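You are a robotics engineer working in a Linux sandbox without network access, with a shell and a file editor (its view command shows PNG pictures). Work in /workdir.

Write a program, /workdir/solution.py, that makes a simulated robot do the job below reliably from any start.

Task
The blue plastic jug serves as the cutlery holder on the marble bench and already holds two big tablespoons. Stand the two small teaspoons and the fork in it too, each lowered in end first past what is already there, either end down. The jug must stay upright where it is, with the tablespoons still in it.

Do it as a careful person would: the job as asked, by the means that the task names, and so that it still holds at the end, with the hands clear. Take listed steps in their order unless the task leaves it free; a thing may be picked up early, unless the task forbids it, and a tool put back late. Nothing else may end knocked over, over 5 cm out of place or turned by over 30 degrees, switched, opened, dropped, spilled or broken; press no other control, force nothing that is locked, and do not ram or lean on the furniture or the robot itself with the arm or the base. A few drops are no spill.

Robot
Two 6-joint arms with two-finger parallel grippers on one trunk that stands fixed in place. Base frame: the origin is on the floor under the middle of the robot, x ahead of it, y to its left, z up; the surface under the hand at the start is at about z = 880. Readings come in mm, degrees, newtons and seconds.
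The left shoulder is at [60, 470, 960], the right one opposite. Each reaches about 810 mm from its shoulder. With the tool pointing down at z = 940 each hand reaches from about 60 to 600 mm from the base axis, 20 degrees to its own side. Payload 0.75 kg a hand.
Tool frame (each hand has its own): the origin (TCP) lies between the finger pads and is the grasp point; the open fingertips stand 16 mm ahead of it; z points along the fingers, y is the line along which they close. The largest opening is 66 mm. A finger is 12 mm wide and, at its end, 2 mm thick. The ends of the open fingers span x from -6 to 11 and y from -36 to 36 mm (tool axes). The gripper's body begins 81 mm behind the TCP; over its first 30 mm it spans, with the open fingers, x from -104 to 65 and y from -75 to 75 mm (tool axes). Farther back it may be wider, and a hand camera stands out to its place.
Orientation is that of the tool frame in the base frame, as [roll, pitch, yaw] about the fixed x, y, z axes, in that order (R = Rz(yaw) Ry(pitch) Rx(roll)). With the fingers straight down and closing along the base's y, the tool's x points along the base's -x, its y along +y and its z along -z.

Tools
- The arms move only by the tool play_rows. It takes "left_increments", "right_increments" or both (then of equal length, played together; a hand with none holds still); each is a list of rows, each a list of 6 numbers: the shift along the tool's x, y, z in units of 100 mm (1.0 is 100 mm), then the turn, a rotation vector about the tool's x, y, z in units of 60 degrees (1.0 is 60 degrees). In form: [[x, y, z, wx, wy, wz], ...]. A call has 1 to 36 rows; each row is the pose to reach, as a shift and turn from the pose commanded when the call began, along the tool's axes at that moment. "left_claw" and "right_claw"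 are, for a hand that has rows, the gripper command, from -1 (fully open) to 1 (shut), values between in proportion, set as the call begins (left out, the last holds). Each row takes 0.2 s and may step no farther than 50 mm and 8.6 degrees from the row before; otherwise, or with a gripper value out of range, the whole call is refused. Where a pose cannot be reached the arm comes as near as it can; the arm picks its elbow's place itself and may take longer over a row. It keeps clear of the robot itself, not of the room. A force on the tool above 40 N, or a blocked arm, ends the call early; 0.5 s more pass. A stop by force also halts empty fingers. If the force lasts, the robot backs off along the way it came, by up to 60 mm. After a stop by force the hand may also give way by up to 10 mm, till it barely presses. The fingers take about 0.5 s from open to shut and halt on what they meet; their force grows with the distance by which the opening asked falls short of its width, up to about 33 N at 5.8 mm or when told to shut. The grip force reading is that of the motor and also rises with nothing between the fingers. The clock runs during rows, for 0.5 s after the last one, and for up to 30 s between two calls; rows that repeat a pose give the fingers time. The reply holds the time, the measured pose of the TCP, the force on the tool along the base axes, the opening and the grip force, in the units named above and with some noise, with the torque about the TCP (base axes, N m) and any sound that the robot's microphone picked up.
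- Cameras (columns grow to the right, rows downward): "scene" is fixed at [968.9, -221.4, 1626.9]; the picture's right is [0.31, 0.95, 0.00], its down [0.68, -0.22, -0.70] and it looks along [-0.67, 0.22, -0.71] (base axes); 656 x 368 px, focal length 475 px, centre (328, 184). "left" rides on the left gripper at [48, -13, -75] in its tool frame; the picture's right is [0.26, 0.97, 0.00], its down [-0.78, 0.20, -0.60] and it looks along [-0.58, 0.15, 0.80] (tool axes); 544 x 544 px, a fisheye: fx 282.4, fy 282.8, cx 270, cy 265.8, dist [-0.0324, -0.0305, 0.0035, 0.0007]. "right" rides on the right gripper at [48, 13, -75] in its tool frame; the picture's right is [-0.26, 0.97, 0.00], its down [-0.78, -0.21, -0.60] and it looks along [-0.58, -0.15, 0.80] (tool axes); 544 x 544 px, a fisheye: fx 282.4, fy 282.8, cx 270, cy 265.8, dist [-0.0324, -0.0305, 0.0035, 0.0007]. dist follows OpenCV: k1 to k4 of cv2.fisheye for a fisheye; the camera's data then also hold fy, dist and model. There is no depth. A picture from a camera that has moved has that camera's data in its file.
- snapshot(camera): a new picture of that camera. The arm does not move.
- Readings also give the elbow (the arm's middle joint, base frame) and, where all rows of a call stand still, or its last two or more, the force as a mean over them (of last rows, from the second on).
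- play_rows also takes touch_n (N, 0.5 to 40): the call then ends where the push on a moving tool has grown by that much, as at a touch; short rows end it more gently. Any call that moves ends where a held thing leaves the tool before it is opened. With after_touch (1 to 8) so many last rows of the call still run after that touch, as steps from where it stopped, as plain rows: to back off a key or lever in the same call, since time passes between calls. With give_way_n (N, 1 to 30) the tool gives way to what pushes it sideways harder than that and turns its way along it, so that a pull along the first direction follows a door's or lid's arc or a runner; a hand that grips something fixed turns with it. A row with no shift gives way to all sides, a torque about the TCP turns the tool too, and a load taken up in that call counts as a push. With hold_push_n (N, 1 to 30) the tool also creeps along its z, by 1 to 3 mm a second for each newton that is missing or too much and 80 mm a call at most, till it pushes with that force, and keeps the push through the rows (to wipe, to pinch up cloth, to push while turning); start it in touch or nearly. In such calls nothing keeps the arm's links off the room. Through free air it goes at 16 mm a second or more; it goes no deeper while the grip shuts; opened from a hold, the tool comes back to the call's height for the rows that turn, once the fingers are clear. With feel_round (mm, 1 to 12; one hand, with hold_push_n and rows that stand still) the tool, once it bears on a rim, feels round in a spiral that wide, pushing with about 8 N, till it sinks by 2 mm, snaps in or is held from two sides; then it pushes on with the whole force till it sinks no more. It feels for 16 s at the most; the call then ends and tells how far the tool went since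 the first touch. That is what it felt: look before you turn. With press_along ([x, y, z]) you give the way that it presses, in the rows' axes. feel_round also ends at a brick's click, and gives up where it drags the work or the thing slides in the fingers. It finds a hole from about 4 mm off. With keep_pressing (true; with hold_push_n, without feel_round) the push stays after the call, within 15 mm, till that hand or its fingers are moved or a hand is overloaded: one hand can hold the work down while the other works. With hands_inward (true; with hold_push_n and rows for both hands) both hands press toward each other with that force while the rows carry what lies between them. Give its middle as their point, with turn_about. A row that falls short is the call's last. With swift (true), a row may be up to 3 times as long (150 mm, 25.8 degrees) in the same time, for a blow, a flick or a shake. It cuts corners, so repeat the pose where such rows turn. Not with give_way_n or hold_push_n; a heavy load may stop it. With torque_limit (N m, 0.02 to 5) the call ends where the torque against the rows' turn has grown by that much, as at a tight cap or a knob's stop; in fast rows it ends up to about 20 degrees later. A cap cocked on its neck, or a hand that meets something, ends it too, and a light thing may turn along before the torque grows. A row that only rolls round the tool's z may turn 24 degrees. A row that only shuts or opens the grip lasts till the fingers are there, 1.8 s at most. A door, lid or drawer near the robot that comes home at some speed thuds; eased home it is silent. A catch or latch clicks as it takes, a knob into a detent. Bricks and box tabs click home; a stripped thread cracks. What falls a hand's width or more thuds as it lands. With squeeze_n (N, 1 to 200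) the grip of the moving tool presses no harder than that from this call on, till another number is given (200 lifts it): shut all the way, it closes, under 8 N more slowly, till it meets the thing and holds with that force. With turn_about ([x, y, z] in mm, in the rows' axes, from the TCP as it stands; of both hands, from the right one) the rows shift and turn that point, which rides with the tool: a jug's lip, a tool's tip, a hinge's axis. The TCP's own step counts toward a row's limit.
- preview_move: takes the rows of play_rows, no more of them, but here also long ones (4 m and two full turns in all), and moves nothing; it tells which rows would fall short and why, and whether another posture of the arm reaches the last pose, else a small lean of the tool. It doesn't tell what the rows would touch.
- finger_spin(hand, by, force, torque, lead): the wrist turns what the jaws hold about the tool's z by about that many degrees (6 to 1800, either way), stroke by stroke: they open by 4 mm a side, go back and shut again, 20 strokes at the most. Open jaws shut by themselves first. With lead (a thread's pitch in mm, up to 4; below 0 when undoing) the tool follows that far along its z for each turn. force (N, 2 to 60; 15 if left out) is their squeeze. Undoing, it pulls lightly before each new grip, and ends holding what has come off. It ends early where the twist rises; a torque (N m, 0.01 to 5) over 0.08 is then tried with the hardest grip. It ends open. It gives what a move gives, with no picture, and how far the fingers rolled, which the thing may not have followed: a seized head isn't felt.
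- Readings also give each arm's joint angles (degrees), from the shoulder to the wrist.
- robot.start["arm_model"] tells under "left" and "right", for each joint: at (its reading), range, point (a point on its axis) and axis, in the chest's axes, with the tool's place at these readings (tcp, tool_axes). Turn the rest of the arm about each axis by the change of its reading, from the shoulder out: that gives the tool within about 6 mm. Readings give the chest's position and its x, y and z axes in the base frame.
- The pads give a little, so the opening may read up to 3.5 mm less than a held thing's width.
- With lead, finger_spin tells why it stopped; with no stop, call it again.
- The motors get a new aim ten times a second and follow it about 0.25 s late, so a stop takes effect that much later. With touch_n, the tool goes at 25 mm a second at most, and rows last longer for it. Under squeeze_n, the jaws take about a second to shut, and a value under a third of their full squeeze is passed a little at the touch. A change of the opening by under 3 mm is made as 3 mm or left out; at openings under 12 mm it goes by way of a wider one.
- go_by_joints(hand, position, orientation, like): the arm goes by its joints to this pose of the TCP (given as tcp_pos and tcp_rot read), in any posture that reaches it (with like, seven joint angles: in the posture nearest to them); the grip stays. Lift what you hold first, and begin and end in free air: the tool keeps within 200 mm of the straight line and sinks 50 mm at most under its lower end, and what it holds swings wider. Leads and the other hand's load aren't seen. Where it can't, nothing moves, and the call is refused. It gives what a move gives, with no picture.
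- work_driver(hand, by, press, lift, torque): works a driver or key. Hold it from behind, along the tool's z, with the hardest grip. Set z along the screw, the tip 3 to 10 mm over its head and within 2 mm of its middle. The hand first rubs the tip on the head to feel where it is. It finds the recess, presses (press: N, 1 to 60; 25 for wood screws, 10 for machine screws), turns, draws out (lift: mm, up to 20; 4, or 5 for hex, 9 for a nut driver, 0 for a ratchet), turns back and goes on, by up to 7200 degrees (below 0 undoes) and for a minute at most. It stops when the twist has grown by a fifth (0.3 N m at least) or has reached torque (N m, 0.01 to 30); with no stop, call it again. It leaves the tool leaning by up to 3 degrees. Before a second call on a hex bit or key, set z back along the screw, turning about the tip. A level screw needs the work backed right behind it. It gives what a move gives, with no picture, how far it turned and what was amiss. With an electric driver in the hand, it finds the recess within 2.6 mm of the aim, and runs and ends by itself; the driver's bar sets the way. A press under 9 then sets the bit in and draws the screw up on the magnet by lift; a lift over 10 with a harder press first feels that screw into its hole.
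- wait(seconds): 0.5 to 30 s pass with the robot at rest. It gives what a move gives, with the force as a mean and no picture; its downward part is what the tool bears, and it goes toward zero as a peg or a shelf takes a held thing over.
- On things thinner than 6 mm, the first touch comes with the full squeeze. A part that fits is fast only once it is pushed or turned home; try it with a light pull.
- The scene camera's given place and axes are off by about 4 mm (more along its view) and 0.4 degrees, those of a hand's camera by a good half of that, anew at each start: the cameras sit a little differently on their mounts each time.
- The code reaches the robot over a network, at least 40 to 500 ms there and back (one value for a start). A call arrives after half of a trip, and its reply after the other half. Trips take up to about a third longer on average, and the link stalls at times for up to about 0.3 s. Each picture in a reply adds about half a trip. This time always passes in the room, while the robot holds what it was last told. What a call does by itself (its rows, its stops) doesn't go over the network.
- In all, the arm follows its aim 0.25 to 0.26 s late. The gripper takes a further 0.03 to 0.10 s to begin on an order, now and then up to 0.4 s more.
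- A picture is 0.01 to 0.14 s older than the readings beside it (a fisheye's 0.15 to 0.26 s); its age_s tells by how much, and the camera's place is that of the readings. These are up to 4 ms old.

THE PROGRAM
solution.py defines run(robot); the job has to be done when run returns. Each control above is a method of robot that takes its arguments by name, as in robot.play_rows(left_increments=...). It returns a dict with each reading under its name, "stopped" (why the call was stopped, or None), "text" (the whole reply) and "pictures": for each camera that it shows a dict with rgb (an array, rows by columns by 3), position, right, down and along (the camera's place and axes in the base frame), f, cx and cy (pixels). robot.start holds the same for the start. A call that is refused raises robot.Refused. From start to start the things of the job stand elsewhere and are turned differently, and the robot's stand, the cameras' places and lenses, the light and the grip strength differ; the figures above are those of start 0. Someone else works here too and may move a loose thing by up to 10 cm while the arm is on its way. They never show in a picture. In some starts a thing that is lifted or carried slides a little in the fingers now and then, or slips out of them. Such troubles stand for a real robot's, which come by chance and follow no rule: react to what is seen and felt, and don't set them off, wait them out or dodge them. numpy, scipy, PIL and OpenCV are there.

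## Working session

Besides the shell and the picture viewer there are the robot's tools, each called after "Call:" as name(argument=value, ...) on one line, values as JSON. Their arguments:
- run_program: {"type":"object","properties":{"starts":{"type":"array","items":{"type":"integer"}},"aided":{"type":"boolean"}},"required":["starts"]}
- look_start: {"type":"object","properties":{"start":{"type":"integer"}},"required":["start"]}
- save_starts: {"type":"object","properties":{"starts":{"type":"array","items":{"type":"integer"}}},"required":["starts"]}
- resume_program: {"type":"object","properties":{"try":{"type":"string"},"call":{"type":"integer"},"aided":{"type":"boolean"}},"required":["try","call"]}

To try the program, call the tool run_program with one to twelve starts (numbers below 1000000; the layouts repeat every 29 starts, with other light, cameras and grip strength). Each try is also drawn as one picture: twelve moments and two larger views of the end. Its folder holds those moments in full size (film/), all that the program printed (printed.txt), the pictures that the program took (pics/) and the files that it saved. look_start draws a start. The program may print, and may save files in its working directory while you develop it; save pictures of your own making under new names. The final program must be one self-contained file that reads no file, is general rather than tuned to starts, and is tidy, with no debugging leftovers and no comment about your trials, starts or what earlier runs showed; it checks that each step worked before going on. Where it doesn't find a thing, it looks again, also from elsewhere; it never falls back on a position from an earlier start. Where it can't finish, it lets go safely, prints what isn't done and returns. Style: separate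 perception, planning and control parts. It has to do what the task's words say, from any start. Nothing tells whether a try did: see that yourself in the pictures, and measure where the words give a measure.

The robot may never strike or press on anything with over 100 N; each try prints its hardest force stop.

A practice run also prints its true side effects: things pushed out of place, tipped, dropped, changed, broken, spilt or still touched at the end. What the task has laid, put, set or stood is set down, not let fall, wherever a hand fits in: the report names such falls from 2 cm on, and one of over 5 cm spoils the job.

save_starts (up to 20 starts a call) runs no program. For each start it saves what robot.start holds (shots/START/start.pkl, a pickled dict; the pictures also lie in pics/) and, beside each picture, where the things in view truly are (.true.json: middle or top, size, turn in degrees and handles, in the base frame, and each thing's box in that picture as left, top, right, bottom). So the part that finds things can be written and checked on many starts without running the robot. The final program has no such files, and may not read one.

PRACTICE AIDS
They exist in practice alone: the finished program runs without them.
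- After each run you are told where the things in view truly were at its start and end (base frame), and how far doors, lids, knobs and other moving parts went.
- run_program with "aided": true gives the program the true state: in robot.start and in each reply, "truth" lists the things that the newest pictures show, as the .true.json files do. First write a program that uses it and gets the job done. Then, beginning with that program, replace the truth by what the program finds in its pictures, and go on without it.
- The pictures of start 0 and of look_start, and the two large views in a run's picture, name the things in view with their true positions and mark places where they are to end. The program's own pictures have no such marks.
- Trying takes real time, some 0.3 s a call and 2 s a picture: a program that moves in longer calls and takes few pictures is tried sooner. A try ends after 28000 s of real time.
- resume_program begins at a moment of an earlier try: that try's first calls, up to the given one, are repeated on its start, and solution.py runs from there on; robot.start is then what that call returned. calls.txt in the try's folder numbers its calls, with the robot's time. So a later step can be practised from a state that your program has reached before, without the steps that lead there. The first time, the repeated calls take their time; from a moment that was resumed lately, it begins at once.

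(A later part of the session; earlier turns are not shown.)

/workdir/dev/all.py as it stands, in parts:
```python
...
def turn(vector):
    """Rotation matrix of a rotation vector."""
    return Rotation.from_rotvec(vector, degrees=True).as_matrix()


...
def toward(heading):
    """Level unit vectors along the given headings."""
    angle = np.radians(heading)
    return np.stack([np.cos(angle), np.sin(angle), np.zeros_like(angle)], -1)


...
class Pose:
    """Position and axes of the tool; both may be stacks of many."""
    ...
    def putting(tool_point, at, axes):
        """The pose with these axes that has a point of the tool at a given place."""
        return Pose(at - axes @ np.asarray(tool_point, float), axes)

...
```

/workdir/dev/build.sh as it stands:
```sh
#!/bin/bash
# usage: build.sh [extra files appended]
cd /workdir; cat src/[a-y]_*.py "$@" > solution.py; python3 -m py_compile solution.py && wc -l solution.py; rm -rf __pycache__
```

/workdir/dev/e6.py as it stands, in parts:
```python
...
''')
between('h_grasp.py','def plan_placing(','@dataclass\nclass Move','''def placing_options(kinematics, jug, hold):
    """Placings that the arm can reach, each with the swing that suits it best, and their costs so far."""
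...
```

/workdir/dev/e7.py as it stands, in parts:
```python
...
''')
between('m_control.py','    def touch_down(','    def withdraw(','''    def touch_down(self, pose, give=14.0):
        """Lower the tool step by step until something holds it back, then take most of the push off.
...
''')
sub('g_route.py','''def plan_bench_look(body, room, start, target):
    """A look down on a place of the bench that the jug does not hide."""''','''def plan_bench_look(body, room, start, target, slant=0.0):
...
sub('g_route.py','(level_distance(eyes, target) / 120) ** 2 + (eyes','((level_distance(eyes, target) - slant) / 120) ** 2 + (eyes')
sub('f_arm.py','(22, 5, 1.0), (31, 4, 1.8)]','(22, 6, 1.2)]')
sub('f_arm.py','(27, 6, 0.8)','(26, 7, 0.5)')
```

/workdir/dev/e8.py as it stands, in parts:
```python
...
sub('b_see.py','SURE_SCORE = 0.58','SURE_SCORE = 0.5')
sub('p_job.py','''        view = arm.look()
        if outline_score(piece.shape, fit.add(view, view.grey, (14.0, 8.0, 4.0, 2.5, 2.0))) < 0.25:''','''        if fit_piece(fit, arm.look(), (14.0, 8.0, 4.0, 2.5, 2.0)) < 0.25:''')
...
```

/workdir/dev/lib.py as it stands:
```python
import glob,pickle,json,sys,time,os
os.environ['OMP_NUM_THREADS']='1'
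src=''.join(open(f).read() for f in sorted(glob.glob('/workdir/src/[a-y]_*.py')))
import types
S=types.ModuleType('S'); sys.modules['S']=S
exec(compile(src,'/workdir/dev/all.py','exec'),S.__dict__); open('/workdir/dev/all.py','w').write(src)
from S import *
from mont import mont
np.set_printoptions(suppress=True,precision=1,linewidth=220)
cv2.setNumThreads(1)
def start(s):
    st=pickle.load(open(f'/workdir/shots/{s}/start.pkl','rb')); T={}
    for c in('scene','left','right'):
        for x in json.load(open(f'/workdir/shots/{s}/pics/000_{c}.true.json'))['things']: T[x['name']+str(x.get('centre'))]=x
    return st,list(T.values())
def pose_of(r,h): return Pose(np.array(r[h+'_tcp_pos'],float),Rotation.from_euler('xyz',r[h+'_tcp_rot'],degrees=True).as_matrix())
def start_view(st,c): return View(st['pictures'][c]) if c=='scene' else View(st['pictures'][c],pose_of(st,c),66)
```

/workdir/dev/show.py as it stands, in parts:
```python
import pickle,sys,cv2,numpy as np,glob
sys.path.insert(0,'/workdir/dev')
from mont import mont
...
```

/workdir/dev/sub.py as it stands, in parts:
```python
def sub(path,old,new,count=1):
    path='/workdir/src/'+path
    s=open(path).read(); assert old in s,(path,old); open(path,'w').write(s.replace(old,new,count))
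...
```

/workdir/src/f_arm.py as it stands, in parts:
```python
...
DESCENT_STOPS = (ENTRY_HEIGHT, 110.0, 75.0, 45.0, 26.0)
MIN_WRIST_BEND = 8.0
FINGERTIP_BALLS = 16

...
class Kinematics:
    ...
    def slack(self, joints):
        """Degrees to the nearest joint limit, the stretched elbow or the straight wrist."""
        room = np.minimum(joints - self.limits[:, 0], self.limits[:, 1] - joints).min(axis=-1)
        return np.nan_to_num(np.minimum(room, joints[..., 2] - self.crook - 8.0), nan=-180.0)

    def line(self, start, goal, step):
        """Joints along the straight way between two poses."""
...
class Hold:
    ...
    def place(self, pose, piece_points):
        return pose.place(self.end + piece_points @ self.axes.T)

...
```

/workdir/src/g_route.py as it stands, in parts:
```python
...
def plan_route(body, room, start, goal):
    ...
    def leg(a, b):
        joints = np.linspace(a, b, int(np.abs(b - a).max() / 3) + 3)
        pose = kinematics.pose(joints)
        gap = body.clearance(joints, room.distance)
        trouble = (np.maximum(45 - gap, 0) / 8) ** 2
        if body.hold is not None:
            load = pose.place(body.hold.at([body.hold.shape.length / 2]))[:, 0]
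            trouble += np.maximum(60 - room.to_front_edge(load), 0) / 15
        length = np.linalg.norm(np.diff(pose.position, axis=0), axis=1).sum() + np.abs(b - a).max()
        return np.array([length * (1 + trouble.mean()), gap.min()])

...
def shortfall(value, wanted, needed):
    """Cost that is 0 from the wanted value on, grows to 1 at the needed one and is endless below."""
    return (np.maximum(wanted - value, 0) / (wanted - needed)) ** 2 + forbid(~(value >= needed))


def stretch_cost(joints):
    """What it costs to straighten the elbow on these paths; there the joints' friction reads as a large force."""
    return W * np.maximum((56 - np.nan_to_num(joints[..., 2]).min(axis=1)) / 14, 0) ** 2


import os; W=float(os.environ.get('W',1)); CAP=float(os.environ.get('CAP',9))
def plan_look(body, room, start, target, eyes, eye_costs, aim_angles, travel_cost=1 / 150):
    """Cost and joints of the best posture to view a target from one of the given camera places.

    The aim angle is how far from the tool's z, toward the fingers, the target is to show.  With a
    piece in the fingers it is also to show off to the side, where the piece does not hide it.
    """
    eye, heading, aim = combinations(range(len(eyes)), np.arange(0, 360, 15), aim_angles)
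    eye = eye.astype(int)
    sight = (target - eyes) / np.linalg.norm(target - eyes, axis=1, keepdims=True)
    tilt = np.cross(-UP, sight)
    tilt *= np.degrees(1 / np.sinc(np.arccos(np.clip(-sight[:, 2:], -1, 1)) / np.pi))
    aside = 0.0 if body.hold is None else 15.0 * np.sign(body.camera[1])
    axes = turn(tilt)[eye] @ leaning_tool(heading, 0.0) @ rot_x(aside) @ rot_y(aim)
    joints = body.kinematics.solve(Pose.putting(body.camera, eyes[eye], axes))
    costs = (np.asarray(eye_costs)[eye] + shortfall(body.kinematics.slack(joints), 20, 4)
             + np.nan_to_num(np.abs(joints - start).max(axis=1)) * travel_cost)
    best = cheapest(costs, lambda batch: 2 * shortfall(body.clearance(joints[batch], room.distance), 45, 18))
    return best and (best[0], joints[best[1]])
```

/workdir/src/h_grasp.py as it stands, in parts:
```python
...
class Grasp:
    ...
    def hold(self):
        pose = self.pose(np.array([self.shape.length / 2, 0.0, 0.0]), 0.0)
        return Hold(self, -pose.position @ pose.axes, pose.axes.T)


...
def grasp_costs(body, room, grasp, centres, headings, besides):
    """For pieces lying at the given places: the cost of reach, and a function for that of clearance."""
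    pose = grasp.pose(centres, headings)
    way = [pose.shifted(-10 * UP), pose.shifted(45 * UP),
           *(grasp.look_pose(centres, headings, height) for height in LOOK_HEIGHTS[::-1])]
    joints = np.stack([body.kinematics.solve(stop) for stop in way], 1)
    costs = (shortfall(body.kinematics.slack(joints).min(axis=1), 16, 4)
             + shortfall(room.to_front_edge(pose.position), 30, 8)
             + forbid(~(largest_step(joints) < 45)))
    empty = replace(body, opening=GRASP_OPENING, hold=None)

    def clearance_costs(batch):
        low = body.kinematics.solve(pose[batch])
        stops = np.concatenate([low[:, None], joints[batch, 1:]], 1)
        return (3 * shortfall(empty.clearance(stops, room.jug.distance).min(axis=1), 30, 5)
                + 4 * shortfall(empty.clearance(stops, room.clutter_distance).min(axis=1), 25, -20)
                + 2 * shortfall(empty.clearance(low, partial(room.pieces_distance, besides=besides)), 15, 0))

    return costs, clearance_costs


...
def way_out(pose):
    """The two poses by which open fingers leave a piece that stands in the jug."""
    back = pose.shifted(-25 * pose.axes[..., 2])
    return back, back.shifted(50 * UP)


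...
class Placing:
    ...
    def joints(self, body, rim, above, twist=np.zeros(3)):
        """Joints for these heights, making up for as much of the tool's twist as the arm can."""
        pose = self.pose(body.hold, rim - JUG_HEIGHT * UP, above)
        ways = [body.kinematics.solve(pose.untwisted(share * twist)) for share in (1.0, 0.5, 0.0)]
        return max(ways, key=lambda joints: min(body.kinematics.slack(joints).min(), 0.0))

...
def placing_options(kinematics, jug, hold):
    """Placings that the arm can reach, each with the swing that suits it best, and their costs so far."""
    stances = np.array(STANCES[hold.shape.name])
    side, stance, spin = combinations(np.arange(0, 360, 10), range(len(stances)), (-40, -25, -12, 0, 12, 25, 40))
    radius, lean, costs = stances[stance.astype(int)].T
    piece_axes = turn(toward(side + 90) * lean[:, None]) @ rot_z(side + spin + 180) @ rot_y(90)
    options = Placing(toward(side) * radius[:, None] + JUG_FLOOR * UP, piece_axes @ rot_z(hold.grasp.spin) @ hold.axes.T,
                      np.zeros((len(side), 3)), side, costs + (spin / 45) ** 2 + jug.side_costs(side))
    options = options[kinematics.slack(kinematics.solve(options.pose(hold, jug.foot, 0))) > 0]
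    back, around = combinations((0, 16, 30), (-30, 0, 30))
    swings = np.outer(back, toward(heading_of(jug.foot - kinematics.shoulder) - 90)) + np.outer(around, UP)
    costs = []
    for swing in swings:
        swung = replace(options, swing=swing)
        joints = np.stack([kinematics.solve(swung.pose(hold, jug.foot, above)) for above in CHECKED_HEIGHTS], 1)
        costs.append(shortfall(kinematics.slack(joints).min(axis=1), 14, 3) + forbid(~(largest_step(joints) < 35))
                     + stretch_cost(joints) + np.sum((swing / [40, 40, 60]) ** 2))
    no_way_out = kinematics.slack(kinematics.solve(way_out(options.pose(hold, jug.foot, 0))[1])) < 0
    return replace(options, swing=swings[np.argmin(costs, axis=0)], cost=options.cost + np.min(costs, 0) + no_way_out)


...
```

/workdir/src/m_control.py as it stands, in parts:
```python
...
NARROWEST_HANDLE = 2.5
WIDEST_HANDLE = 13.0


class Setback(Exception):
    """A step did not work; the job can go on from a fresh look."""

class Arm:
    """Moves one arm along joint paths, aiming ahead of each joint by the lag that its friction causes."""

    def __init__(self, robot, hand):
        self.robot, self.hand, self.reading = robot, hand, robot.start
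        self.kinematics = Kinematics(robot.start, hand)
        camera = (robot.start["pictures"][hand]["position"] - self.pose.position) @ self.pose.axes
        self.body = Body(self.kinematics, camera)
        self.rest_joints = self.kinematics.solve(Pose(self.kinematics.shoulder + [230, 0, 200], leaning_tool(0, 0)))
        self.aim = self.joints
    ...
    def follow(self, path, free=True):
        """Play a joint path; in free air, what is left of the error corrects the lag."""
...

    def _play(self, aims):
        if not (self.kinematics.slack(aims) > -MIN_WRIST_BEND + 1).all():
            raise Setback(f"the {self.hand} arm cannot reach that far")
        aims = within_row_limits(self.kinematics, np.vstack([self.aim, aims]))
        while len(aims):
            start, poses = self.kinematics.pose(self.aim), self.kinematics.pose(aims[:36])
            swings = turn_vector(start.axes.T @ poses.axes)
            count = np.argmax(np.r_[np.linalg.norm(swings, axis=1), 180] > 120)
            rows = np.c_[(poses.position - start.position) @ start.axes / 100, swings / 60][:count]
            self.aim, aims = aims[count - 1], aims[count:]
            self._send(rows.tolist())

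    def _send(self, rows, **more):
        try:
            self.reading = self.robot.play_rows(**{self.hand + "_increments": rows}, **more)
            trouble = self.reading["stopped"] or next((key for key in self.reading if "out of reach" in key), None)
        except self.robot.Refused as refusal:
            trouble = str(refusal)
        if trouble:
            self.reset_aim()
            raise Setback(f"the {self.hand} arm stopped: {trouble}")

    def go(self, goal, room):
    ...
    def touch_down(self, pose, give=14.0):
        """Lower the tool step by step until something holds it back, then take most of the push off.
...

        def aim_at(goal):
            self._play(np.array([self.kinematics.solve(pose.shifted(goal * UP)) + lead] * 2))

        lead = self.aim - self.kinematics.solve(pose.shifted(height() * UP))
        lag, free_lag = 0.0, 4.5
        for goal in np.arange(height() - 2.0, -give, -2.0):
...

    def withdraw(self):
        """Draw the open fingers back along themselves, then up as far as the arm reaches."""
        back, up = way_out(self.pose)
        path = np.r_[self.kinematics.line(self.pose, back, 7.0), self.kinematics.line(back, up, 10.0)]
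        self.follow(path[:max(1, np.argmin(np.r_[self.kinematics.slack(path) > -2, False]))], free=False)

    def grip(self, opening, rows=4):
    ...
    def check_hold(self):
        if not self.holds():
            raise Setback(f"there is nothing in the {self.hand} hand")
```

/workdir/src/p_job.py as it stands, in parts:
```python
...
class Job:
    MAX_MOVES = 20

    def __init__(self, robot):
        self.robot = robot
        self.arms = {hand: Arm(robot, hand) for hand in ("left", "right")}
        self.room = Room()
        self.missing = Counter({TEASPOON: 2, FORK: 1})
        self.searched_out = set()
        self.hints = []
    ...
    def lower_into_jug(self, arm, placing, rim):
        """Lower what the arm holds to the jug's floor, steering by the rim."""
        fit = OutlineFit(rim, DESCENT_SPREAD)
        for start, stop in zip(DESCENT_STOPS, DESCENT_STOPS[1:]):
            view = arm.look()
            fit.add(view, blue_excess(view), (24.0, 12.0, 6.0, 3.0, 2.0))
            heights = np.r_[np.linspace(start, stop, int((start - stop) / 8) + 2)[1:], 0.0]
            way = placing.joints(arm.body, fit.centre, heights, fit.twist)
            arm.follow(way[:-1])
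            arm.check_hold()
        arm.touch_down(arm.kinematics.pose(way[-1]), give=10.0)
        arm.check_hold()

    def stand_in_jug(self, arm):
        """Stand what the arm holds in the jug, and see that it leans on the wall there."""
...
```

```bash
cd /workdir/dev; cat sub.py; cat > /tmp/ed.py <<'E'
import sys; sys.path.insert(0,'/workdir/dev')
from sub import *
sub('g_route.py','''def stretch_cost(joints):
    """What it costs to straighten the elbow on these paths; there the joints' friction reads as a large force."""
    return W * np.maximum((56 - np.nan_to_num(joints[..., 2]).min(axis=1)) / 14, 0) ** 2


import os; W=float(os.environ.get('W',1)); CAP=float(os.environ.get('CAP',9))
''','''def stretch_cost(joints):
    """What it costs to straighten the elbow; there the joints' friction reads as a large force."""
    return 1.5 * np.maximum((STRETCHED_ELBOW - np.nan_to_num(joints[..., 2])) / 14, 0) ** 3


''')
sub('g_route.py','''        trouble = (np.maximum(45 - gap, 0) / 8) ** 2
''','''        trouble = (np.maximum(45 - gap, 0) / 8) ** 2 + stretch_cost(joints)
''')
sub('g_route.py','''    costs = (np.asarray(eye_costs)[eye] + shortfall(body.kinematics.slack(joints), 20, 4)
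''','''    costs = (np.asarray(eye_costs)[eye] + shortfall(body.kinematics.slack(joints), 20, 4) + stretch_cost(joints)
''')
sub('f_arm.py','''MIN_WRIST_BEND = 8.0
''','''LAST_LEAN = 3.0
MIN_WRIST_BEND = 8.0
STRETCHED_ELBOW = 56.0
''')
sub('h_grasp.py','''    costs = (shortfall(body.kinematics.slack(joints).min(axis=1), 16, 4)
''','''    costs = (shortfall(body.kinematics.slack(joints).min(axis=1), 16, 4) + stretch_cost(joints).max(axis=1)
''')
sub('h_grasp.py','''+ stretch_cost(joints) + np.sum((swing''','''+ stretch_cost(joints).max(axis=1) + np.sum((swing''')
sub('m_control.py','''class Arm:
''','''class ForceStop(Setback):
    """The arm was stopped because it read too great a force."""


class Arm:
''')
sub('m_control.py','''WIDEST_HANDLE = 13.0
''','''WIDEST_HANDLE = 13.0
MAX_RESUMES = 5
''')
sub('m_control.py','''    def _play(self, aims):
        if not (self.kinematics.slack(aims) > -MIN_WRIST_BEND + 1).all():
            raise Setback(f"the {self.hand} arm cannot reach that far")
        aims = within_row_limits''','''    def _play(self, aims):
        """Command these postures in turn.  A stretched arm that its own friction has stopped carries on."""
        if not (self.kinematics.slack(aims) > -MIN_WRIST_BEND + 1).all():
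            raise Setback(f"the {self.hand} arm cannot reach that far")
        for _ in range(MAX_RESUMES):
            try:
                return self._play_as_rows(aims)
            except ForceStop:
                if self.joints[2] > STRETCHED_ELBOW:
                    raise
                aims = aims[np.abs(aims - self.joints).max(axis=1).argmin():]
        return self._play_as_rows(aims)

    def _play_as_rows(self, aims):
        aims = within_row_limits''')
sub('m_control.py','''            raise Setback(f"the {self.hand} arm stopped: {trouble}")
''','''            raise (ForceStop if "force" in trouble else Setback)(f"the {self.hand} arm stopped: {trouble}")
''')
sub('m_control.py','''            aim_at(goal)
            earlier, lag''','''            try:
                aim_at(goal)
            except ForceStop:
                return
            earlier, lag''')
sub('m_control.py','''    def withdraw(self):
        """Draw the open fingers back along themselves, then up as far as the arm reaches."""
        back, up = way_out(self.pose)
        path = np.r_[self.kinematics.line(self.pose, back, 7.0), self.kinematics.line(back, up, 10.0)]
        self.follow(path[:max(1, np.argmin(np.r_[self.kinematics.slack(path) > -2, False]))], free=False)
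''','''    def follow_within_reach(self, path):
        if count := np.argmin(np.r_[self.kinematics.slack(path) > -2, False]):
            self.follow(path[:count], free=False)

    def lean_over(self, side):
        """Lean a held piece that stands on its foot a little farther toward a side."""
        pose, foot = self.kinematics.pose(self.joints), self.body.hold.foot
        leaning = Pose.putting(foot, pose.place(foot[None])[0], turn(LAST_LEAN * toward(side + 90)) @ pose.axes)
        self.follow_within_reach(self.kinematics.line(pose, leaning, 2.0))

    def withdraw(self):
        """Draw the open fingers back along themselves, then up as far as the arm reaches."""
        back, up = way_out(self.pose)
        self.follow_within_reach(np.r_[self.kinematics.line(self.pose, back, 7.0), self.kinematics.line(back, up, 10.0)])
''')
sub('p_job.py','''        arm.touch_down(arm.kinematics.pose(way[-1]), give=10.0)
        arm.check_hold()
''','''        arm.touch_down(arm.kinematics.pose(way[-1]), give=10.0)
        arm.lean_over(placing.side)
        arm.check_hold()
''')
sub('p_job.py','MAX_MOVES = 20','MAX_MOVES = 24')
E
python3 /tmp/ed.py; cd /workdir; dev/build.sh dev/dbg.py; cd dev; (python3 t_plan.py 0 15 > /tmp/a.txt &  python3 t_plan.py 15 29 > /tmp/b.txt; wait); cat /tmp/a.txt /tmp/b.txt
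```

```text
def sub(path,old,new,count=1):
    path='/workdir/src/'+path
    s=open(path).read(); assert old in s,(path,old); open(path,'w').write(s.replace(old,new,count))
def between(path,a,b,new):
    path='/workdir/src/'+path
    s=open(path).read(); i=s.index(a); j=s.index(b,i) if b else len(s); open(path,'w').write(s[:i]+new+s[j:])
1797 solution.py
 0 e287 | t l43 c7.6/7.6  s  98 r27 w16 l7 g5 E43 | t l43 c12.3/12.3  s  68 r18 w16 l11 g5 E53 | f R(r11.7) l48 c8.0/8.0 U s 148 r22 w16 l6 g3 E47 2s
 1 e356 | t l43 c10.0/9.9  s  67 r18 w16 l11 g5 E48 | t R(l12.0) l48 c8.6/8.6  s 127 r27 w16 l7 g-1 E53 | f l48 c5.6/5.0  s-173 r22 w16 l6 g8 E51 2s
 2 e269 | t R(l10.4) l48 c7.2/7.2  s-100 r21 w16 l10 g-3 E47 | t R(l12.6) l48 c8.6/8.6  s-150 r18 w16 l11 g1 E58 | f R(r8.7) l48 c5.1/5.0  s 150 r22 w16 l8 g-1 E48 6s
 3 e293 | t R(l10.4) l48 c6.1/6.1  s-144 r21 w0 l10 g-1 E53 | t l48 c5.1/5.1  s -74 r27 w0 l7 g4 E74 | f l48 c5.2/5.2  s 166 r17 w16 l10 g2 E58 4s
 4 e242 | t l43 c6.7/6.2  s 112 r27 w16 l7 g-2 E70 | t R(l13.7) l48 c8.5/8.5  s 162 r21 w16 l10 g-2 E46 | f r48 c4.2/4.2  s-128 r22 w16 l6 g1 E54 4s
 5 e248 | t l48 c4.9/4.9  s 105 r27 w16 l7 g4 E65 | t l48 c4.9/4.9  s-125 r21 w16 l10 g-1 E75 | f R(r7.0) l43 c3.0/3.0 U s -75 r26 w0 l7 g9 E77 4s
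 6 e290 | t l48 c5.6/5.3  s-131 r24 w16 l9 g-2 E56 | t l43 c8.5/6.1  s -71 r27 w0 l7 g6 E68 | f r37 c8.0/8.0  s 109 r26 w16 l7 g4 E45 4s
 7 e350 | t R(l8.6) l48 c5.4/5.4  s 107 r27 w16 l7 g2 E48 | t R(l11.4) l48 c8.1/8.1  s -73 r18 w16 l11 g7 E47 | f r43 c9.2/7.3 U s 177 r22 w16 l6 g-1 E45 5s
 8 e296 | t R(l10.1) l48 c5.8/5.8  s-151 r21 w16 l10 g1 E60 | t l48 c5.1/5.1  s -81 r27 w16 l7 g2 E52 | f r37 c9.3/9.3 U s -61 r26 w16 l7 g5 E53 5s
 9 e350 | t l48 c7.4/5.3  s  97 r27 w16 l7 g5 E73 | t R(l9.8) l48 c5.5/5.5  s 157 r24 w0 l9 g-2 E54 | f R(r14.6) l48 c4.0/3.8  s-133 r22 w16 l8 g-1 E56 4s
10 e269 | t l48 c6.3/6.3  s 174 r21 w16 l10 g1 E45 | t R(l9.2) l48 c5.1/5.1  s 104 r27 w16 l7 g3 E51 | f r37 c9.9/9.8  s-126 r22 w16 l6 g-0 E43 3s
11 e296 | t R(l9.0) l48 c4.9/4.9  s  98 r27 w16 l7 g6 E68 | t R(l11.5) l48 c8.2/8.2  s 158 r21 w16 l10 g-2 E46 | f R(r13.7) l48 c7.9/7.9  s-172 r22 w16 l6 g8 E54 5s
12 e341 | t l48 c5.7/5.7  s  98 r27 w16 l7 g5 E48 | t l48 c5.3/5.3  s -72 r27 w16 l7 g5 E51 | f r37 c9.4/9.4  s 158 r22 w16 l6 g2 E42 3s
13 e293 | t l43 c6.9/6.3  s 105 r27 w16 l7 g0 E72 | t l48 c8.7/8.7  s 155 r21 w16 l10 g-2 E48 | f R(r12.1) l48 c7.8/7.7  s-175 r22 w16 l6 g8 E53 3s
14 e257 | t R(l9.4) r48 c6.2/6.1  s-121 r21 w16 l10 g-3 E48 | t R(l14.1) l37 c10.5/10.4  s 109 r27 w16 l7 g-1 E46 | f r48 c4.4/4.4 U s-171 r22 w16 l8 g4 E56 5s
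15 e308 | t l37 c8.7/8.7  s -66 r18 w16 l11 g6 E50 | t l37 c15.6/14.4  s -36 r18 w16 l11 g3 E68 | f R(r5.7) r43 c2.5/2.5  s 124 r26 w16 l7 g6 E53 4s
16 e266 | t l43 c6.4/5.9  s -83 r24 w0 l9 g-0 E52 | t R(l11.4) l48 c7.0/7.0  s-143 r21 w16 l10 g-2 E53 | f r48 c1.8/1.8 U s 117 r26 w16 l7 g6 E62 4s
17 e251 | t l48 c5.8/5.5  s 174 r21 w0 l10 g1 E50 | t l48 c5.0/5.0  s 104 r27 w0 l7 g3 E61 | f r43 c1.9/1.9 U s -96 r26 w16 l7 g7 E52 3s
18 e284 | t R(l10.7) l48 c5.3/5.3  s -74 r27 w16 l7 g5 E71 | t l48 c4.5/4.5  s 156 r21 w16 l10 g-1 E67 | f R(r6.9) l48 c3.1/2.0 U s-134 r26 w0 l7 g6 E61 7s
19 e356 | t R(l9.3) l48 c5.8/5.8  s 157 r24 w16 l9 g-2 E46 | t R(l8.4) l48 c5.1/5.1  s  97 r27 w0 l7 g6 E53 | f R(r14.8) l48 c6.0/5.7  s-173 r22 w16 l8 g6 E51 4s
21 e248 | t R(l7.9) l48 c4.5/4.5  s -77 r27 w16 l7 g4 E57 | t l48 c7.7/6.9  s 153 r24 w16 l9 g-2 E40 | f r48 c7.3/7.3  s-127 r22 w16 l6 g8 E45 5s
22 e302 | t l48 c4.9/4.9  s 152 r21 w16 l10 g-1 E48 | t R(l9.4) l48 c6.2/6.2  s 102 r27 w16 l7 g3 E73 | f R(r13.2) r43 c10.1/10.1  s-108 r22 w16 l6 g0 E45 4s
23 e344 | t R(l13.2) l48 c9.9/9.9  s 153 r24 w16 l9 g-2 E35 | t R(l14.7) l48 c10.3/10.3  s-127 r24 w16 l9 g-3 E35 | f R(r9.2) r37 c3.5/3.4 U s -77 r26 w16 l7 g9 E59 6s
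24 e278 | t l48 c5.9/5.9  s 156 r24 w16 l9 g-1 E42 | t l48 c5.4/5.4  s-124 r21 w16 l10 g-2 E64 | f R(r7.3) l43 c3.8/3.8 U s -74 r26 w16 l7 g9 E48 3s
25 e242 | t l43 c7.8/7.8  s 105 r27 w16 l7 g1 E42 | t R(l15.8) l48 c10.5/10.5  s 175 r21 w16 l8 g-3 E41 | f R(r10.4) r37 c7.2/7.2  s-125 r26 w16 l7 g-2 E41 4s
26 e272 | t l48 c4.8/4.8  s  99 r27 w0 l7 g4 E73 | t l48 c4.6/4.6  s -81 r27 w16 l7 g3 E78 | f R(r4.4) l48 c1.2/1.2 U s 169 r22 w16 l8 g8 E69 4s
27 e296 | t R(l9.7) l48 c6.2/6.2  s-146 r21 w16 l10 g-1 E54 | t R(l9.0) l48 c5.3/5.3  s -76 r27 w0 l7 g4 E51 | f R(r6.0) r43 c2.0/2.0 U s 114 r26 w16 l7 g7 E55 8s
28 e251 | t l48 c5.0/5.0  s 106 r27 w16 l7 g3 E58 | t R(l11.3) l48 c8.1/8.1  s -64 r18 w16 l11 g7 E54 | f r43 c2.5/2.5  s-174 r22 w16 l8 g6 E51 4s
```

```bash
cd /workdir; sed -i 's/return 1.5 \* np.maximum((STRETCHED/return 0.7 * np.maximum((STRETCHED/' src/g_route.py; dev/build.sh dev/dbg.py; cd dev; (python3 t_plan.py 0 15 > /tmp/a.txt &  python3 t_plan.py 15 29 > /tmp/b.txt; wait); cat /tmp/a.txt /tmp/b.txt | sed 's/ w[0-9]*//g; s/  */ /g'
```

```text
1797 solution.py
 0 e287 | t l43 c6.9/6.9 s 98 r27 l7 g5 E43 | t l43 c12.3/12.3 s 68 r18 l11 g5 E53 | f R(r11.3) l43 c7.6/7.6 U s 138 r26 l7 g4 E40 2s
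 1 e356 | t l43 c9.9/9.8 s 67 r18 l11 g5 E48 | t R(l11.9) l48 c8.5/8.5 s 127 r21 l10 g-0 E47 | f l48 c5.2/4.9 s-173 r22 l6 g8 E51 2s
 2 e269 | t R(l11.4) l48 c8.2/8.2 s 150 r24 l9 g-4 E34 | t R(l9.0) l48 c5.1/5.1 s-130 r21 l10 g-1 E58 | f R(r8.0) l37 c4.2/4.2 s -80 r26 l7 g8 E43 6s
 3 e293 | t R(l10.4) l48 c6.1/6.1 s-144 r21 l10 g-1 E53 | t l48 c5.1/5.1 s -74 r27 l7 g4 E74 | f l48 c5.2/5.2 s 166 r17 l10 g2 E58 4s
 4 e242 | t l43 c6.7/6.2 s 112 r27 l7 g-2 E70 | t R(l13.4) l48 c8.1/8.1 s 162 r21 l10 g-2 E46 | f r48 c4.2/4.2 s-128 r22 l6 g1 E54 4s
 5 e248 | t l48 c4.9/4.9 s 105 r27 l7 g4 E65 | t l48 c4.9/4.9 s-125 r21 l10 g-1 E75 | f r43 c6.4/6.4 U s 145 r22 l8 g6 E42 4s
 6 e290 | t l48 c5.6/5.3 s-131 r24 l9 g-2 E56 | t l43 c8.5/6.1 s -71 r27 l7 g6 E68 | f r37 c7.6/7.6 s 109 r26 l7 g4 E45 3s
 7 e350 | t R(l8.5) l48 c5.2/5.2 s 107 r27 l7 g2 E48 | t R(l11.2) l48 c7.8/7.8 s -73 r18 l11 g7 E47 | f r43 c8.0/6.1 U s 177 r22 l8 g1 E39 4s
 8 e296 | t R(l10.1) l48 c5.8/5.8 s-151 r21 l10 g1 E60 | t l48 c5.1/5.1 s -81 r27 l7 g2 E52 | f r37 c9.3/9.3 U s -61 r26 l7 g5 E53 5s
 9 e350 | t l48 c7.7/5.6 s-133 r24 l9 g-2 E45 | t R(l9.5) l48 c5.2/5.2 s 157 r24 l9 g-2 E54 | f l37 c9.7/3.5 s 107 r26 l7 g8 E64 3s
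10 e269 | t l48 c5.9/5.9 s 174 r21 l10 g1 E45 | t R(l8.9) l48 c5.1/5.1 s 104 r27 l7 g3 E51 | f r37 c7.8/7.8 s-126 r26 l7 g-2 E36 3s
11 e296 | t R(l9.0) l48 c4.9/4.9 s 98 r27 l7 g6 E68 | t R(l11.3) l48 c7.9/7.9 s 158 r21 l10 g-2 E46 | f R(r13.7) l48 c7.9/7.9 s-172 r22 l6 g8 E54 5s
12 e341 | t l48 c5.6/5.6 s 98 r27 l7 g5 E48 | t l48 c5.3/5.3 s -72 r27 l7 g5 E51 | f r37 c8.6/8.6 s 158 r22 l6 g2 E42 3s
13 e293 | t l43 c6.9/6.3 s 105 r27 l7 g0 E48 | t l48 c8.5/8.5 s 165 r21 l10 g-2 E40 | f R(r12.9) l43 c8.5/8.5 s -55 r17 l10 g7 E46 3s
14 e257 | t r48 c8.3/6.0 s-121 r21 l10 g-3 E48 | t R(l13.8) l37 c10.2/10.1 s 99 r24 l9 g4 E35 | f r48 c4.4/4.4 U s-171 r22 l8 g4 E56 3s
15 e308 | t l48 c11.2/11.2 s 64 r18 l11 g6 E44 | t l37 c10.7/9.4 s -66 r18 l11 g5 E50 | f R(r5.8) r43 c2.7/2.7 s 134 r26 l7 g6 E51 5s
16 e266 | t l48 c6.2/5.6 s-133 r24 l9 g-2 E45 | t R(l9.9) l48 c5.5/5.5 s -73 r27 l7 g6 E73 | f r48 c1.8/1.8 U s 117 r26 l7 g6 E62 4s
17 e251 | t l48 c5.8/5.5 s 174 r21 l10 g1 E50 | t l48 c5.0/5.0 s 104 r27 l7 g3 E61 | f r43 c1.9/1.9 U s -96 r26 l7 g7 E52 3s
18 e284 | t R(l10.7) l48 c5.3/5.3 s -74 r27 l7 g5 E71 | t l48 c4.5/4.5 s 156 r21 l10 g-1 E67 | f R(r6.8) l48 c3.1/2.0 U s-134 r26 l7 g6 E61 8s
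19 e356 | t R(l9.0) l48 c5.5/5.5 s 157 r24 l9 g-2 E46 | t R(l8.4) l48 c5.1/5.1 s 97 r27 l7 g6 E53 | f R(r13.0) l48 c7.0/5.6 s-163 r22 l8 g6 E42 4s
21 e248 | t R(l7.9) l48 c4.5/4.5 s -77 r27 l7 g4 E57 | t l48 c6.5/5.7 s 153 r21 l10 g-0 E39 | f r48 c6.9/6.9 s-127 r22 l6 g8 E45 5s
22 e302 | t l48 c4.8/4.8 s 152 r21 l10 g-1 E48 | t R(l9.3) l48 c6.1/6.1 s 102 r27 l7 g3 E49 | f R(r12.9) r43 c9.7/9.7 s-108 r22 l6 g0 E45 4s
23 e344 | t R(l10.4) l48 c7.1/7.1 s 153 r24 l9 g-2 E35 | t R(l12.0) l48 c7.7/7.7 s-127 r24 l9 g-3 E35 | f R(r9.3) r43 c3.4/3.4 U s -77 r26 l7 g9 E48 7s
24 e278 | t l48 c5.1/5.1 s 156 r24 l9 g-1 E42 | t l48 c5.4/5.4 s-124 r21 l10 g-2 E64 | f R(r7.1) l43 c3.6/3.6 U s -74 r26 l7 g9 E48 3s
25 e242 | t l37 c8.9/8.9 s 95 r24 l9 g4 E41 | t R(l13.2) l48 c7.9/7.9 s 155 r24 l9 g-2 E33 | f R(r8.3) l43 c4.9/4.9 s-165 r22 l8 g6 E49 4s
26 e272 | t l48 c4.8/4.8 s 99 r27 l7 g4 E73 | t l48 c4.6/4.6 s -81 r27 l7 g3 E78 | f l48 c2.8/1.2 U s 169 r22 l8 g8 E69 2s
27 e296 | t R(l9.7) l48 c6.2/6.2 s-146 r21 l10 g-1 E54 | t R(l9.0) l48 c5.2/5.2 s -76 r27 l7 g4 E51 | f R(r5.7) r48 c2.0/2.0 U s 114 r26 l7 g6 E48 7s
28 e251 | t l48 c5.0/5.0 s 106 r27 l7 g3 E58 | t R(l11.1) l48 c7.8/7.8 s -74 r18 l11 g7 E47 | f r43 c2.5/2.5 s-174 r22 l8 g6 E51 3s
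```

```bash
cd /workdir; sed -i 's/return 0.7 \* np.maximum((STRETCHED/return np.maximum((STRETCHED/' src/g_route.py; dev/build.sh dev/dbg.py
```

```text
1797 solution.py
```

Call:
run_program(starts=[22,21,52,54,31,39,43,44], aided=true)

```text
start 22: the program ran to its end; ended at 552 s after 289 calls; force stops 0; side effects: none; picture: runs/021_start22/film.png
truly, at the start (base frame, mm): teaspoon middle [364.0, 281.0, 883.0], turned 153.0 degrees; teaspoon middle [510.0, 298.0, 883.0], turned -2.0 degrees; fork middle [404.0, -227.0, 884.0], turned -49.0 degrees; tablespoon middle [390.0, 36.0, 971.0], turned -141.0 degrees; measuring jug middle [399.0, 51.0, 945.0], turned -132.0 degrees; tablespoon middle [406.0, 41.0, 964.0], turned 150.0 degrees; tea glass middle [544.0, 0.0, 924.0], turned 90.0 degrees; arak glass middle [544.0, 80.0, 921.0], turned 90.0 degrees; clay dish middle [564.0, -138.0, 899.0], turned 90.0 degrees; coffee cup middle [544.0, 180.0, 906.0], turned 90.0 degrees; dough ball middle [670.0, 325.0, 909.0], turned 90.0 degrees
truly, at the end (base frame, mm): teaspoon middle [442.0, 94.0, 945.0], turned 125.0 degrees; jug top [415.0, 70.0, 884.0], turned -131.0 degrees; fork middle [407.0, 110.0, 977.0], turned 176.0 degrees; pomegranate half middle [623.0, -515.0, 916.0], turned 90.0 degrees; lemon half middle [623.0, -420.0, 911.0], turned 90.0 degrees; dough cloth middle [419.0, 792.0, 883.0], its own corners [[328.0, 871.0, 881.0], [328.0, 864.0, 883.0], [333.0, 864.0, 884.0], [339.0, 868.0, 886.0]], 27% lying open; orange half middle [623.0, -325.0, 915.0], turned 90.0 degrees
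A teaspoon stands in the jug.
A teaspoon stands in the jug.
A fork stands in the jug.
All three are in the jug.

start 21: the program ran to its end; ended at 397 s after 238 calls; force stops 0; side effects: none; picture: runs/021_start21/film.png
truly, at the start (base frame, mm): teaspoon middle [297.0, 239.0, 883.0], turned -5.0 degrees; teaspoon middle [408.0, 297.0, 883.0], turned 162.0 degrees; fork middle [328.0, -157.0, 884.0], turned -5.0 degrees; tablespoon middle [371.0, 58.0, 964.0], turned -1.0 degrees; measuring jug middle [382.0, 53.0, 945.0], turned 77.0 degrees; tablespoon middle [383.0, 70.0, 971.0], turned 68.0 degrees; tea glass middle [590.0, 53.0, 924.0], turned 90.0 degrees; clay dish middle [610.0, -85.0, 899.0], turned 90.0 degrees; arak glass middle [590.0, 133.0, 921.0], turned 90.0 degrees; coffee cup middle [590.0, 233.0, 906.0], turned 90.0 degrees; dough ball middle [620.0, 325.0, 909.0], turned 90.0 degrees; dough ball middle [620.0, 400.0, 909.0], turned 90.0 degrees; dough board middle [620.0, 400.0, 886.0], turned -90.0 degrees; dough ball middle [620.0, 475.0, 909.0], turned 90.0 degrees; orange half middle [573.0, -325.0, 915.0], turned 90.0 degrees
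truly, at the end (base frame, mm): teaspoon middle [419.0, 28.0, 944.0], turned 74.0 degrees; jug top [381.0, 24.0, 884.0], turned 78.0 degrees; teaspoon middle [389.0, -13.0, 945.0], turned 13.0 degrees; fork middle [418.0, 10.0, 978.0], turned -103.0 degrees; pomegranate half middle [573.0, -515.0, 916.0], turned 90.0 degrees; lemon half middle [573.0, -420.0, 911.0], turned 90.0 degrees; orange half middle [573.0, -325.0, 915.0], turned 90.0 degrees; dough ball middle [620.0, 400.0, 909.0], turned 90.0 degrees; fruit board middle [620.0, -420.0, 888.0], turned -90.0 degrees; dough board middle [620.0, 400.0, 886.0], turned -90.0 degrees; dough ball middle [620.0, 325.0, 909.0], turned 90.0 degrees
A teaspoon stands in the jug.
A teaspoon stands in the jug.
A fork stands in the jug.
All three are in the jug.

start 52: the program ran to its end; ended at 1302 s after 677 calls; force stops 0; side effects: none; picture: runs/021_start52/film.png
truly, at the start (base frame, mm): teaspoon middle [393.0, 289.0, 883.0], turned -9.0 degrees; teaspoon middle [462.0, 163.0, 883.0], turned 90.0 degrees; fork middle [543.0, -182.0, 884.0], turned 22.0 degrees; tablespoon middle [428.0, 26.0, 964.0], turned 39.0 degrees; measuring jug middle [440.0, 29.0, 945.0], turned 117.0 degrees; tablespoon middle [430.0, 42.0, 971.0], turned 108.0 degrees; coffee cup middle [690.0, 159.0, 906.0], turned 90.0 degrees; dough ball middle [720.0, 275.0, 909.0], turned 90.0 degrees; arak glass middle [690.0, 59.0, 921.0], turned 90.0 degrees; dough ball middle [720.0, 350.0, 909.0], turned 90.0 degrees; dough board middle [720.0, 350.0, 886.0], turned -90.0 degrees; tea glass middle [690.0, -21.0, 924.0], turned 90.0 degrees; dough ball middle [720.0, 425.0, 909.0], turned 90.0 degrees
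truly, at the end (base frame, mm): teaspoon middle [453.0, -22.0, 944.0], turned 10.0 degrees; jug top [454.0, 10.0, 884.0], turned 117.0 degrees; teaspoon middle [489.0, 0.0, 944.0], turned 23.0 degrees; fork middle [609.0, -125.0, 884.0], turned 54.0 degrees; dough cloth middle [468.0, 742.0, 883.0], its own corners [[378.0, 821.0, 881.0], [378.0, 814.0, 883.0], [383.0, 815.0, 884.0], [389.0, 818.0, 886.0]], 27% lying open
truly, parts that move: left bowl cupboard door turns from 0 (shut) to 100 (open) degrees: 0 at the start, 0 to 0 on the way, 0 at the end
A teaspoon stands in the jug.
A teaspoon stands in the jug.
Setback: there is nothing in the right hand.
Setback: there is nothing in the right hand.
Setback: there is nothing in the right hand.
Setback: there is nothing in the right hand.
Setback: the right arm stopped: stopped in row 3 (right hand): the held thing left the tool; the commanded pos
Setback: there is nothing in the right hand.
Setback: there is nothing in the right hand.
Setback: there is nothing in the right hand.
Setback: there is nothing in the right hand.
Setback: there is nothing in the right hand.
Setback: the fork is not where it was.
Setback: the fork is not where it was.
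Setback: the right arm stopped: stopped in row 3 (right hand): the held thing left the tool; the commanded pos
Setback: the fork is not where it was.
Setback: there is nothing in the right hand.
Setback: the fork cannot be taken where it lies.
Setback: the fork cannot be taken where it lies.
Setback: the fork cannot be taken where it lies.
Setback: the fork cannot be taken where it lies.
Setback: the fork cannot be taken where it lies.
Not seen to stand in the jug: 1 fork.

start 54: the program ran to its end; ended at 426 s after 280 calls; force stops 0; side effects: none; picture: runs/021_start54/film.png
truly, at the start (base frame, mm): teaspoon middle [283.0, 165.0, 883.0], turned 152.0 degrees; teaspoon middle [479.0, 147.0, 883.0], turned 88.0 degrees; fork middle [362.0, -196.0, 884.0], turned -53.0 degrees; tablespoon middle [448.0, 21.0, 971.0], turned 166.0 degrees; tablespoon middle [461.0, 11.0, 964.0], turned 97.0 degrees; measuring jug middle [465.0, 22.0, 945.0], turned 175.0 degrees; tea glass middle [613.0, -50.0, 924.0], turned 90.0 degrees; arak glass middle [613.0, 30.0, 921.0], turned 90.0 degrees; coffee cup middle [613.0, 130.0, 906.0], turned 90.0 degrees; dough ball middle [620.0, 275.0, 909.0], turned 90.0 degrees; clay dish middle [633.0, -188.0, 899.0], turned 90.0 degrees; dough ball middle [620.0, 350.0, 909.0], turned 90.0 degrees; dough board middle [620.0, 350.0, 886.0], turned -90.0 degrees; orange half middle [573.0, -375.0, 915.0], turned 90.0 degrees
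truly, at the end (base frame, mm): teaspoon middle [489.0, -22.0, 946.0], turned 3.0 degrees; jug top [489.0, 19.0, 884.0], turned 174.0 degrees; teaspoon middle [526.0, 13.0, 945.0], turned 68.0 degrees; fork middle [528.0, 33.0, 977.0], turned 100.0 degrees; lemon half middle [573.0, -470.0, 911.0], turned 90.0 degrees; pomegranate half middle [573.0, -565.0, 916.0], turned 90.0 degrees; orange half middle [573.0, -375.0, 915.0], turned 90.0 degrees; fruit board middle [620.0, -470.0, 888.0], turned -90.0 degrees; dough ball middle [620.0, 350.0, 909.0], turned 90.0 degrees
A teaspoon stands in the jug.
A teaspoon stands in the jug.
A fork stands in the jug.
All three are in the jug.

start 31: the program ran to its end; ended at 510 s after 327 calls; force stops 0; side effects: none; picture: runs/021_start31/film.png
truly, at the start (base frame, mm): teaspoon middle [336.0, 291.0, 883.0], turned -121.0 degrees; teaspoon middle [520.0, 314.0, 883.0], turned -155.0 degrees; fork middle [352.0, -281.0, 884.0], turned 141.0 degrees; tablespoon middle [445.0, 95.0, 964.0], turned 22.0 degrees; measuring jug middle [458.0, 94.0, 945.0], turned 100.0 degrees; tablespoon middle [452.0, 110.0, 971.0], turned 91.0 degrees; tea glass middle [577.0, 0.0, 924.0], turned 90.0 degrees; coffee cup middle [577.0, 180.0, 906.0], turned 90.0 degrees; arak glass middle [577.0, 80.0, 921.0], turned 90.0 degrees; clay dish middle [597.0, -138.0, 899.0], turned 90.0 degrees
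truly, at the end (base frame, mm): teaspoon middle [494.0, 65.0, 943.0], turned 74.0 degrees; jug top [462.0, 70.0, 884.0], turned 100.0 degrees; teaspoon middle [457.0, 35.0, 945.0], turned -11.0 degrees; fork middle [504.0, 85.0, 979.0], turned 110.0 degrees; pomegranate half middle [623.0, -515.0, 916.0], turned 90.0 degrees; lemon half middle [623.0, -420.0, 911.0], turned 90.0 degrees
truly, parts that move: left bowl cupboard door turns from 0 (shut) to 100 (open) degrees: 0 at the start, 0 to 0 on the way, 0 at the end
A teaspoon stands in the jug.
A teaspoon stands in the jug.
A fork stands in the jug.
All three are in the jug.

start 39: the program ran to its end; ended at 526 s after 308 calls; force stops 0; side effects: none; picture: runs/021_start39/film.png
truly, at the start (base frame, mm): teaspoon middle [396.0, 202.0, 883.0], turned -74.0 degrees; teaspoon middle [535.0, 212.0, 883.0], turned -16.0 degrees; fork middle [396.0, -235.0, 884.0], turned -36.0 degrees; tablespoon middle [430.0, 33.0, 971.0], turned 177.0 degrees; tablespoon middle [444.0, 25.0, 964.0], turned 108.0 degrees; measuring jug middle [446.0, 38.0, 945.0], turned -174.0 degrees; tea glass middle [640.0, -28.0, 924.0], turned 90.0 degrees; coffee cup middle [640.0, 152.0, 906.0], turned 90.0 degrees; arak glass middle [640.0, 52.0, 921.0], turned 90.0 degrees; clay dish middle [660.0, -166.0, 899.0], turned 90.0 degrees; dough ball middle [670.0, 325.0, 909.0], turned 90.0 degrees
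truly, at the end (base frame, mm): teaspoon middle [478.0, 31.0, 929.0], turned 117.0 degrees; teaspoon middle [459.0, 18.0, 940.0], turned 33.0 degrees; fork middle [499.0, 75.0, 978.0], turned 120.0 degrees; pomegranate half middle [623.0, -515.0, 916.0], turned 90.0 degrees; lemon half middle [623.0, -420.0, 911.0], turned 90.0 degrees; dough cloth middle [419.0, 792.0, 883.0], its own corners [[328.0, 871.0, 881.0], [328.0, 864.0, 883.0], [333.0, 864.0, 884.0], [339.0, 868.0, 886.0]], 27% lying open
Setback: there is nothing in the left hand.
A teaspoon stands in the jug.
A teaspoon stands in the jug.
A fork stands in the jug.
All three are in the jug.

start 43: the program ran to its end; ended at 551 s after 310 calls; force stops 0; side effects: none; picture: runs/021_start43/film.png
truly, at the start (base frame, mm): teaspoon middle [416.0, 223.0, 883.0], turned -28.0 degrees; teaspoon middle [514.0, 193.0, 883.0], turned 161.0 degrees; fork middle [451.0, -264.0, 884.0], turned 162.0 degrees; tablespoon middle [408.0, -36.0, 971.0], turned 172.0 degrees; tablespoon middle [422.0, -44.0, 964.0], turned 102.0 degrees; measuring jug middle [424.0, -32.0, 945.0], turned -179.0 degrees; coffee cup middle [632.0, 130.0, 906.0], turned 90.0 degrees; dough ball middle [620.0, 275.0, 909.0], turned 90.0 degrees; arak glass middle [632.0, 30.0, 921.0], turned 90.0 degrees; tea glass middle [632.0, -50.0, 924.0], turned 90.0 degrees; dough ball middle [620.0, 350.0, 909.0], turned 90.0 degrees; dough board middle [620.0, 350.0, 886.0], turned -90.0 degrees; clay dish middle [652.0, -188.0, 899.0], turned 90.0 degrees; dough ball middle [620.0, 425.0, 909.0], turned 90.0 degrees; coffee bean beaker middle [720.0, 149.0, 923.0], turned -90.0 degrees; orange half middle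 [573.0, -375.0, 915.0], turned 90.0 degrees
truly, at the end (base frame, mm): teaspoon middle [452.0, -67.0, 945.0], turned 0.0 degrees; jug top [449.0, -31.0, 884.0], turned -178.0 degrees; teaspoon middle [447.0, 9.0, 946.0], turned -176.0 degrees; fork middle [487.0, -12.0, 978.0], turned -62.0 degrees; lemon half middle [573.0, -470.0, 911.0], turned 90.0 degrees; pomegranate half middle [573.0, -565.0, 916.0], turned 90.0 degrees; orange half middle [573.0, -375.0, 915.0], turned 90.0 degrees; dough cloth middle [368.0, 742.0, 883.0], its own corners [[278.0, 821.0, 881.0], [278.0, 814.0, 883.0], [283.0, 815.0, 884.0], [289.0, 818.0, 886.0]], 27% lying open; garlic clove middle [551.0, 597.0, 886.0], turned 154.0 degrees; dough ball middle [620.0, 425.0, 909.0], turned 90.0 degrees; fruit board middle [620.0, -470.0, 888.0], turned -90.0 degrees; dough ball middle [620.0, 350.0, 909.0], turned 90.0 degrees; wooden pestle middle [623.0, 606.0, 899.0], turned -166.0 degrees
truly, parts that move: dough press ram slides from 0 (shut) to 86 (open) mm: -0 at the start, -0 to -0 on the way, -0 at the end
A teaspoon stands in the jug.
Setback: there is nothing in the left hand.
A teaspoon stands in the jug.
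A fork stands in the jug.
All three are in the jug.

start 44: the program ran to its end; ended at 414 s after 258 calls; force stops 0; side effects: none; picture: runs/021_start44/film.png
truly, at the start (base frame, mm): teaspoon middle [407.0, 312.0, 883.0], turned 174.0 degrees; jug top [409.0, 17.0, 884.0], turned -44.0 degrees; teaspoon middle [520.0, 288.0, 883.0], turned -24.0 degrees; fork middle [392.0, -231.0, 884.0], turned -47.0 degrees; measuring jug middle [427.0, 0.0, 945.0], turned -44.0 degrees; tablespoon middle [437.0, 6.0, 964.0], turned -123.0 degrees; tablespoon middle [441.0, -9.0, 971.0], turned -54.0 degrees; coffee cup middle [604.0, 180.0, 906.0], turned 90.0 degrees; tea glass middle [604.0, 0.0, 924.0], turned 90.0 degrees; arak glass middle [604.0, 80.0, 921.0], turned 90.0 degrees; dough ball middle [670.0, 325.0, 909.0], turned 90.0 degrees; clay dish middle [624.0, -138.0, 899.0], turned 90.0 degrees; dough ball middle [670.0, 400.0, 909.0], turned 90.0 degrees; dough board middle [670.0, 400.0, 886.0], turned -90.0 degrees; dough ball middle [670.0, 475.0, 909.0], turned 90.0 degrees
truly, at the end (base frame, mm): teaspoon middle [379.0, 4.0, 943.0], turned -17.0 degrees; jug top [408.0, 19.0, 884.0], turned -42.0 degrees; teaspoon middle [443.0, 30.0, 945.0], turned 103.0 degrees; fork middle [419.0, 62.0, 979.0], turned -28.0 degrees; pomegranate half middle [623.0, -515.0, 916.0], turned 90.0 degrees; lemon half middle [623.0, -420.0, 911.0], turned 90.0 degrees; orange half middle [623.0, -325.0, 915.0], turned 90.0 degrees
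truly, parts that move: left bowl cupboard door turns from 0 (shut) to 100 (open) degrees: 0 at the start, 0 to 0 on the way, 0 at the end
A teaspoon stands in the jug.
A teaspoon stands in the jug.
A fork stands in the jug.
All three are in the jug.
```

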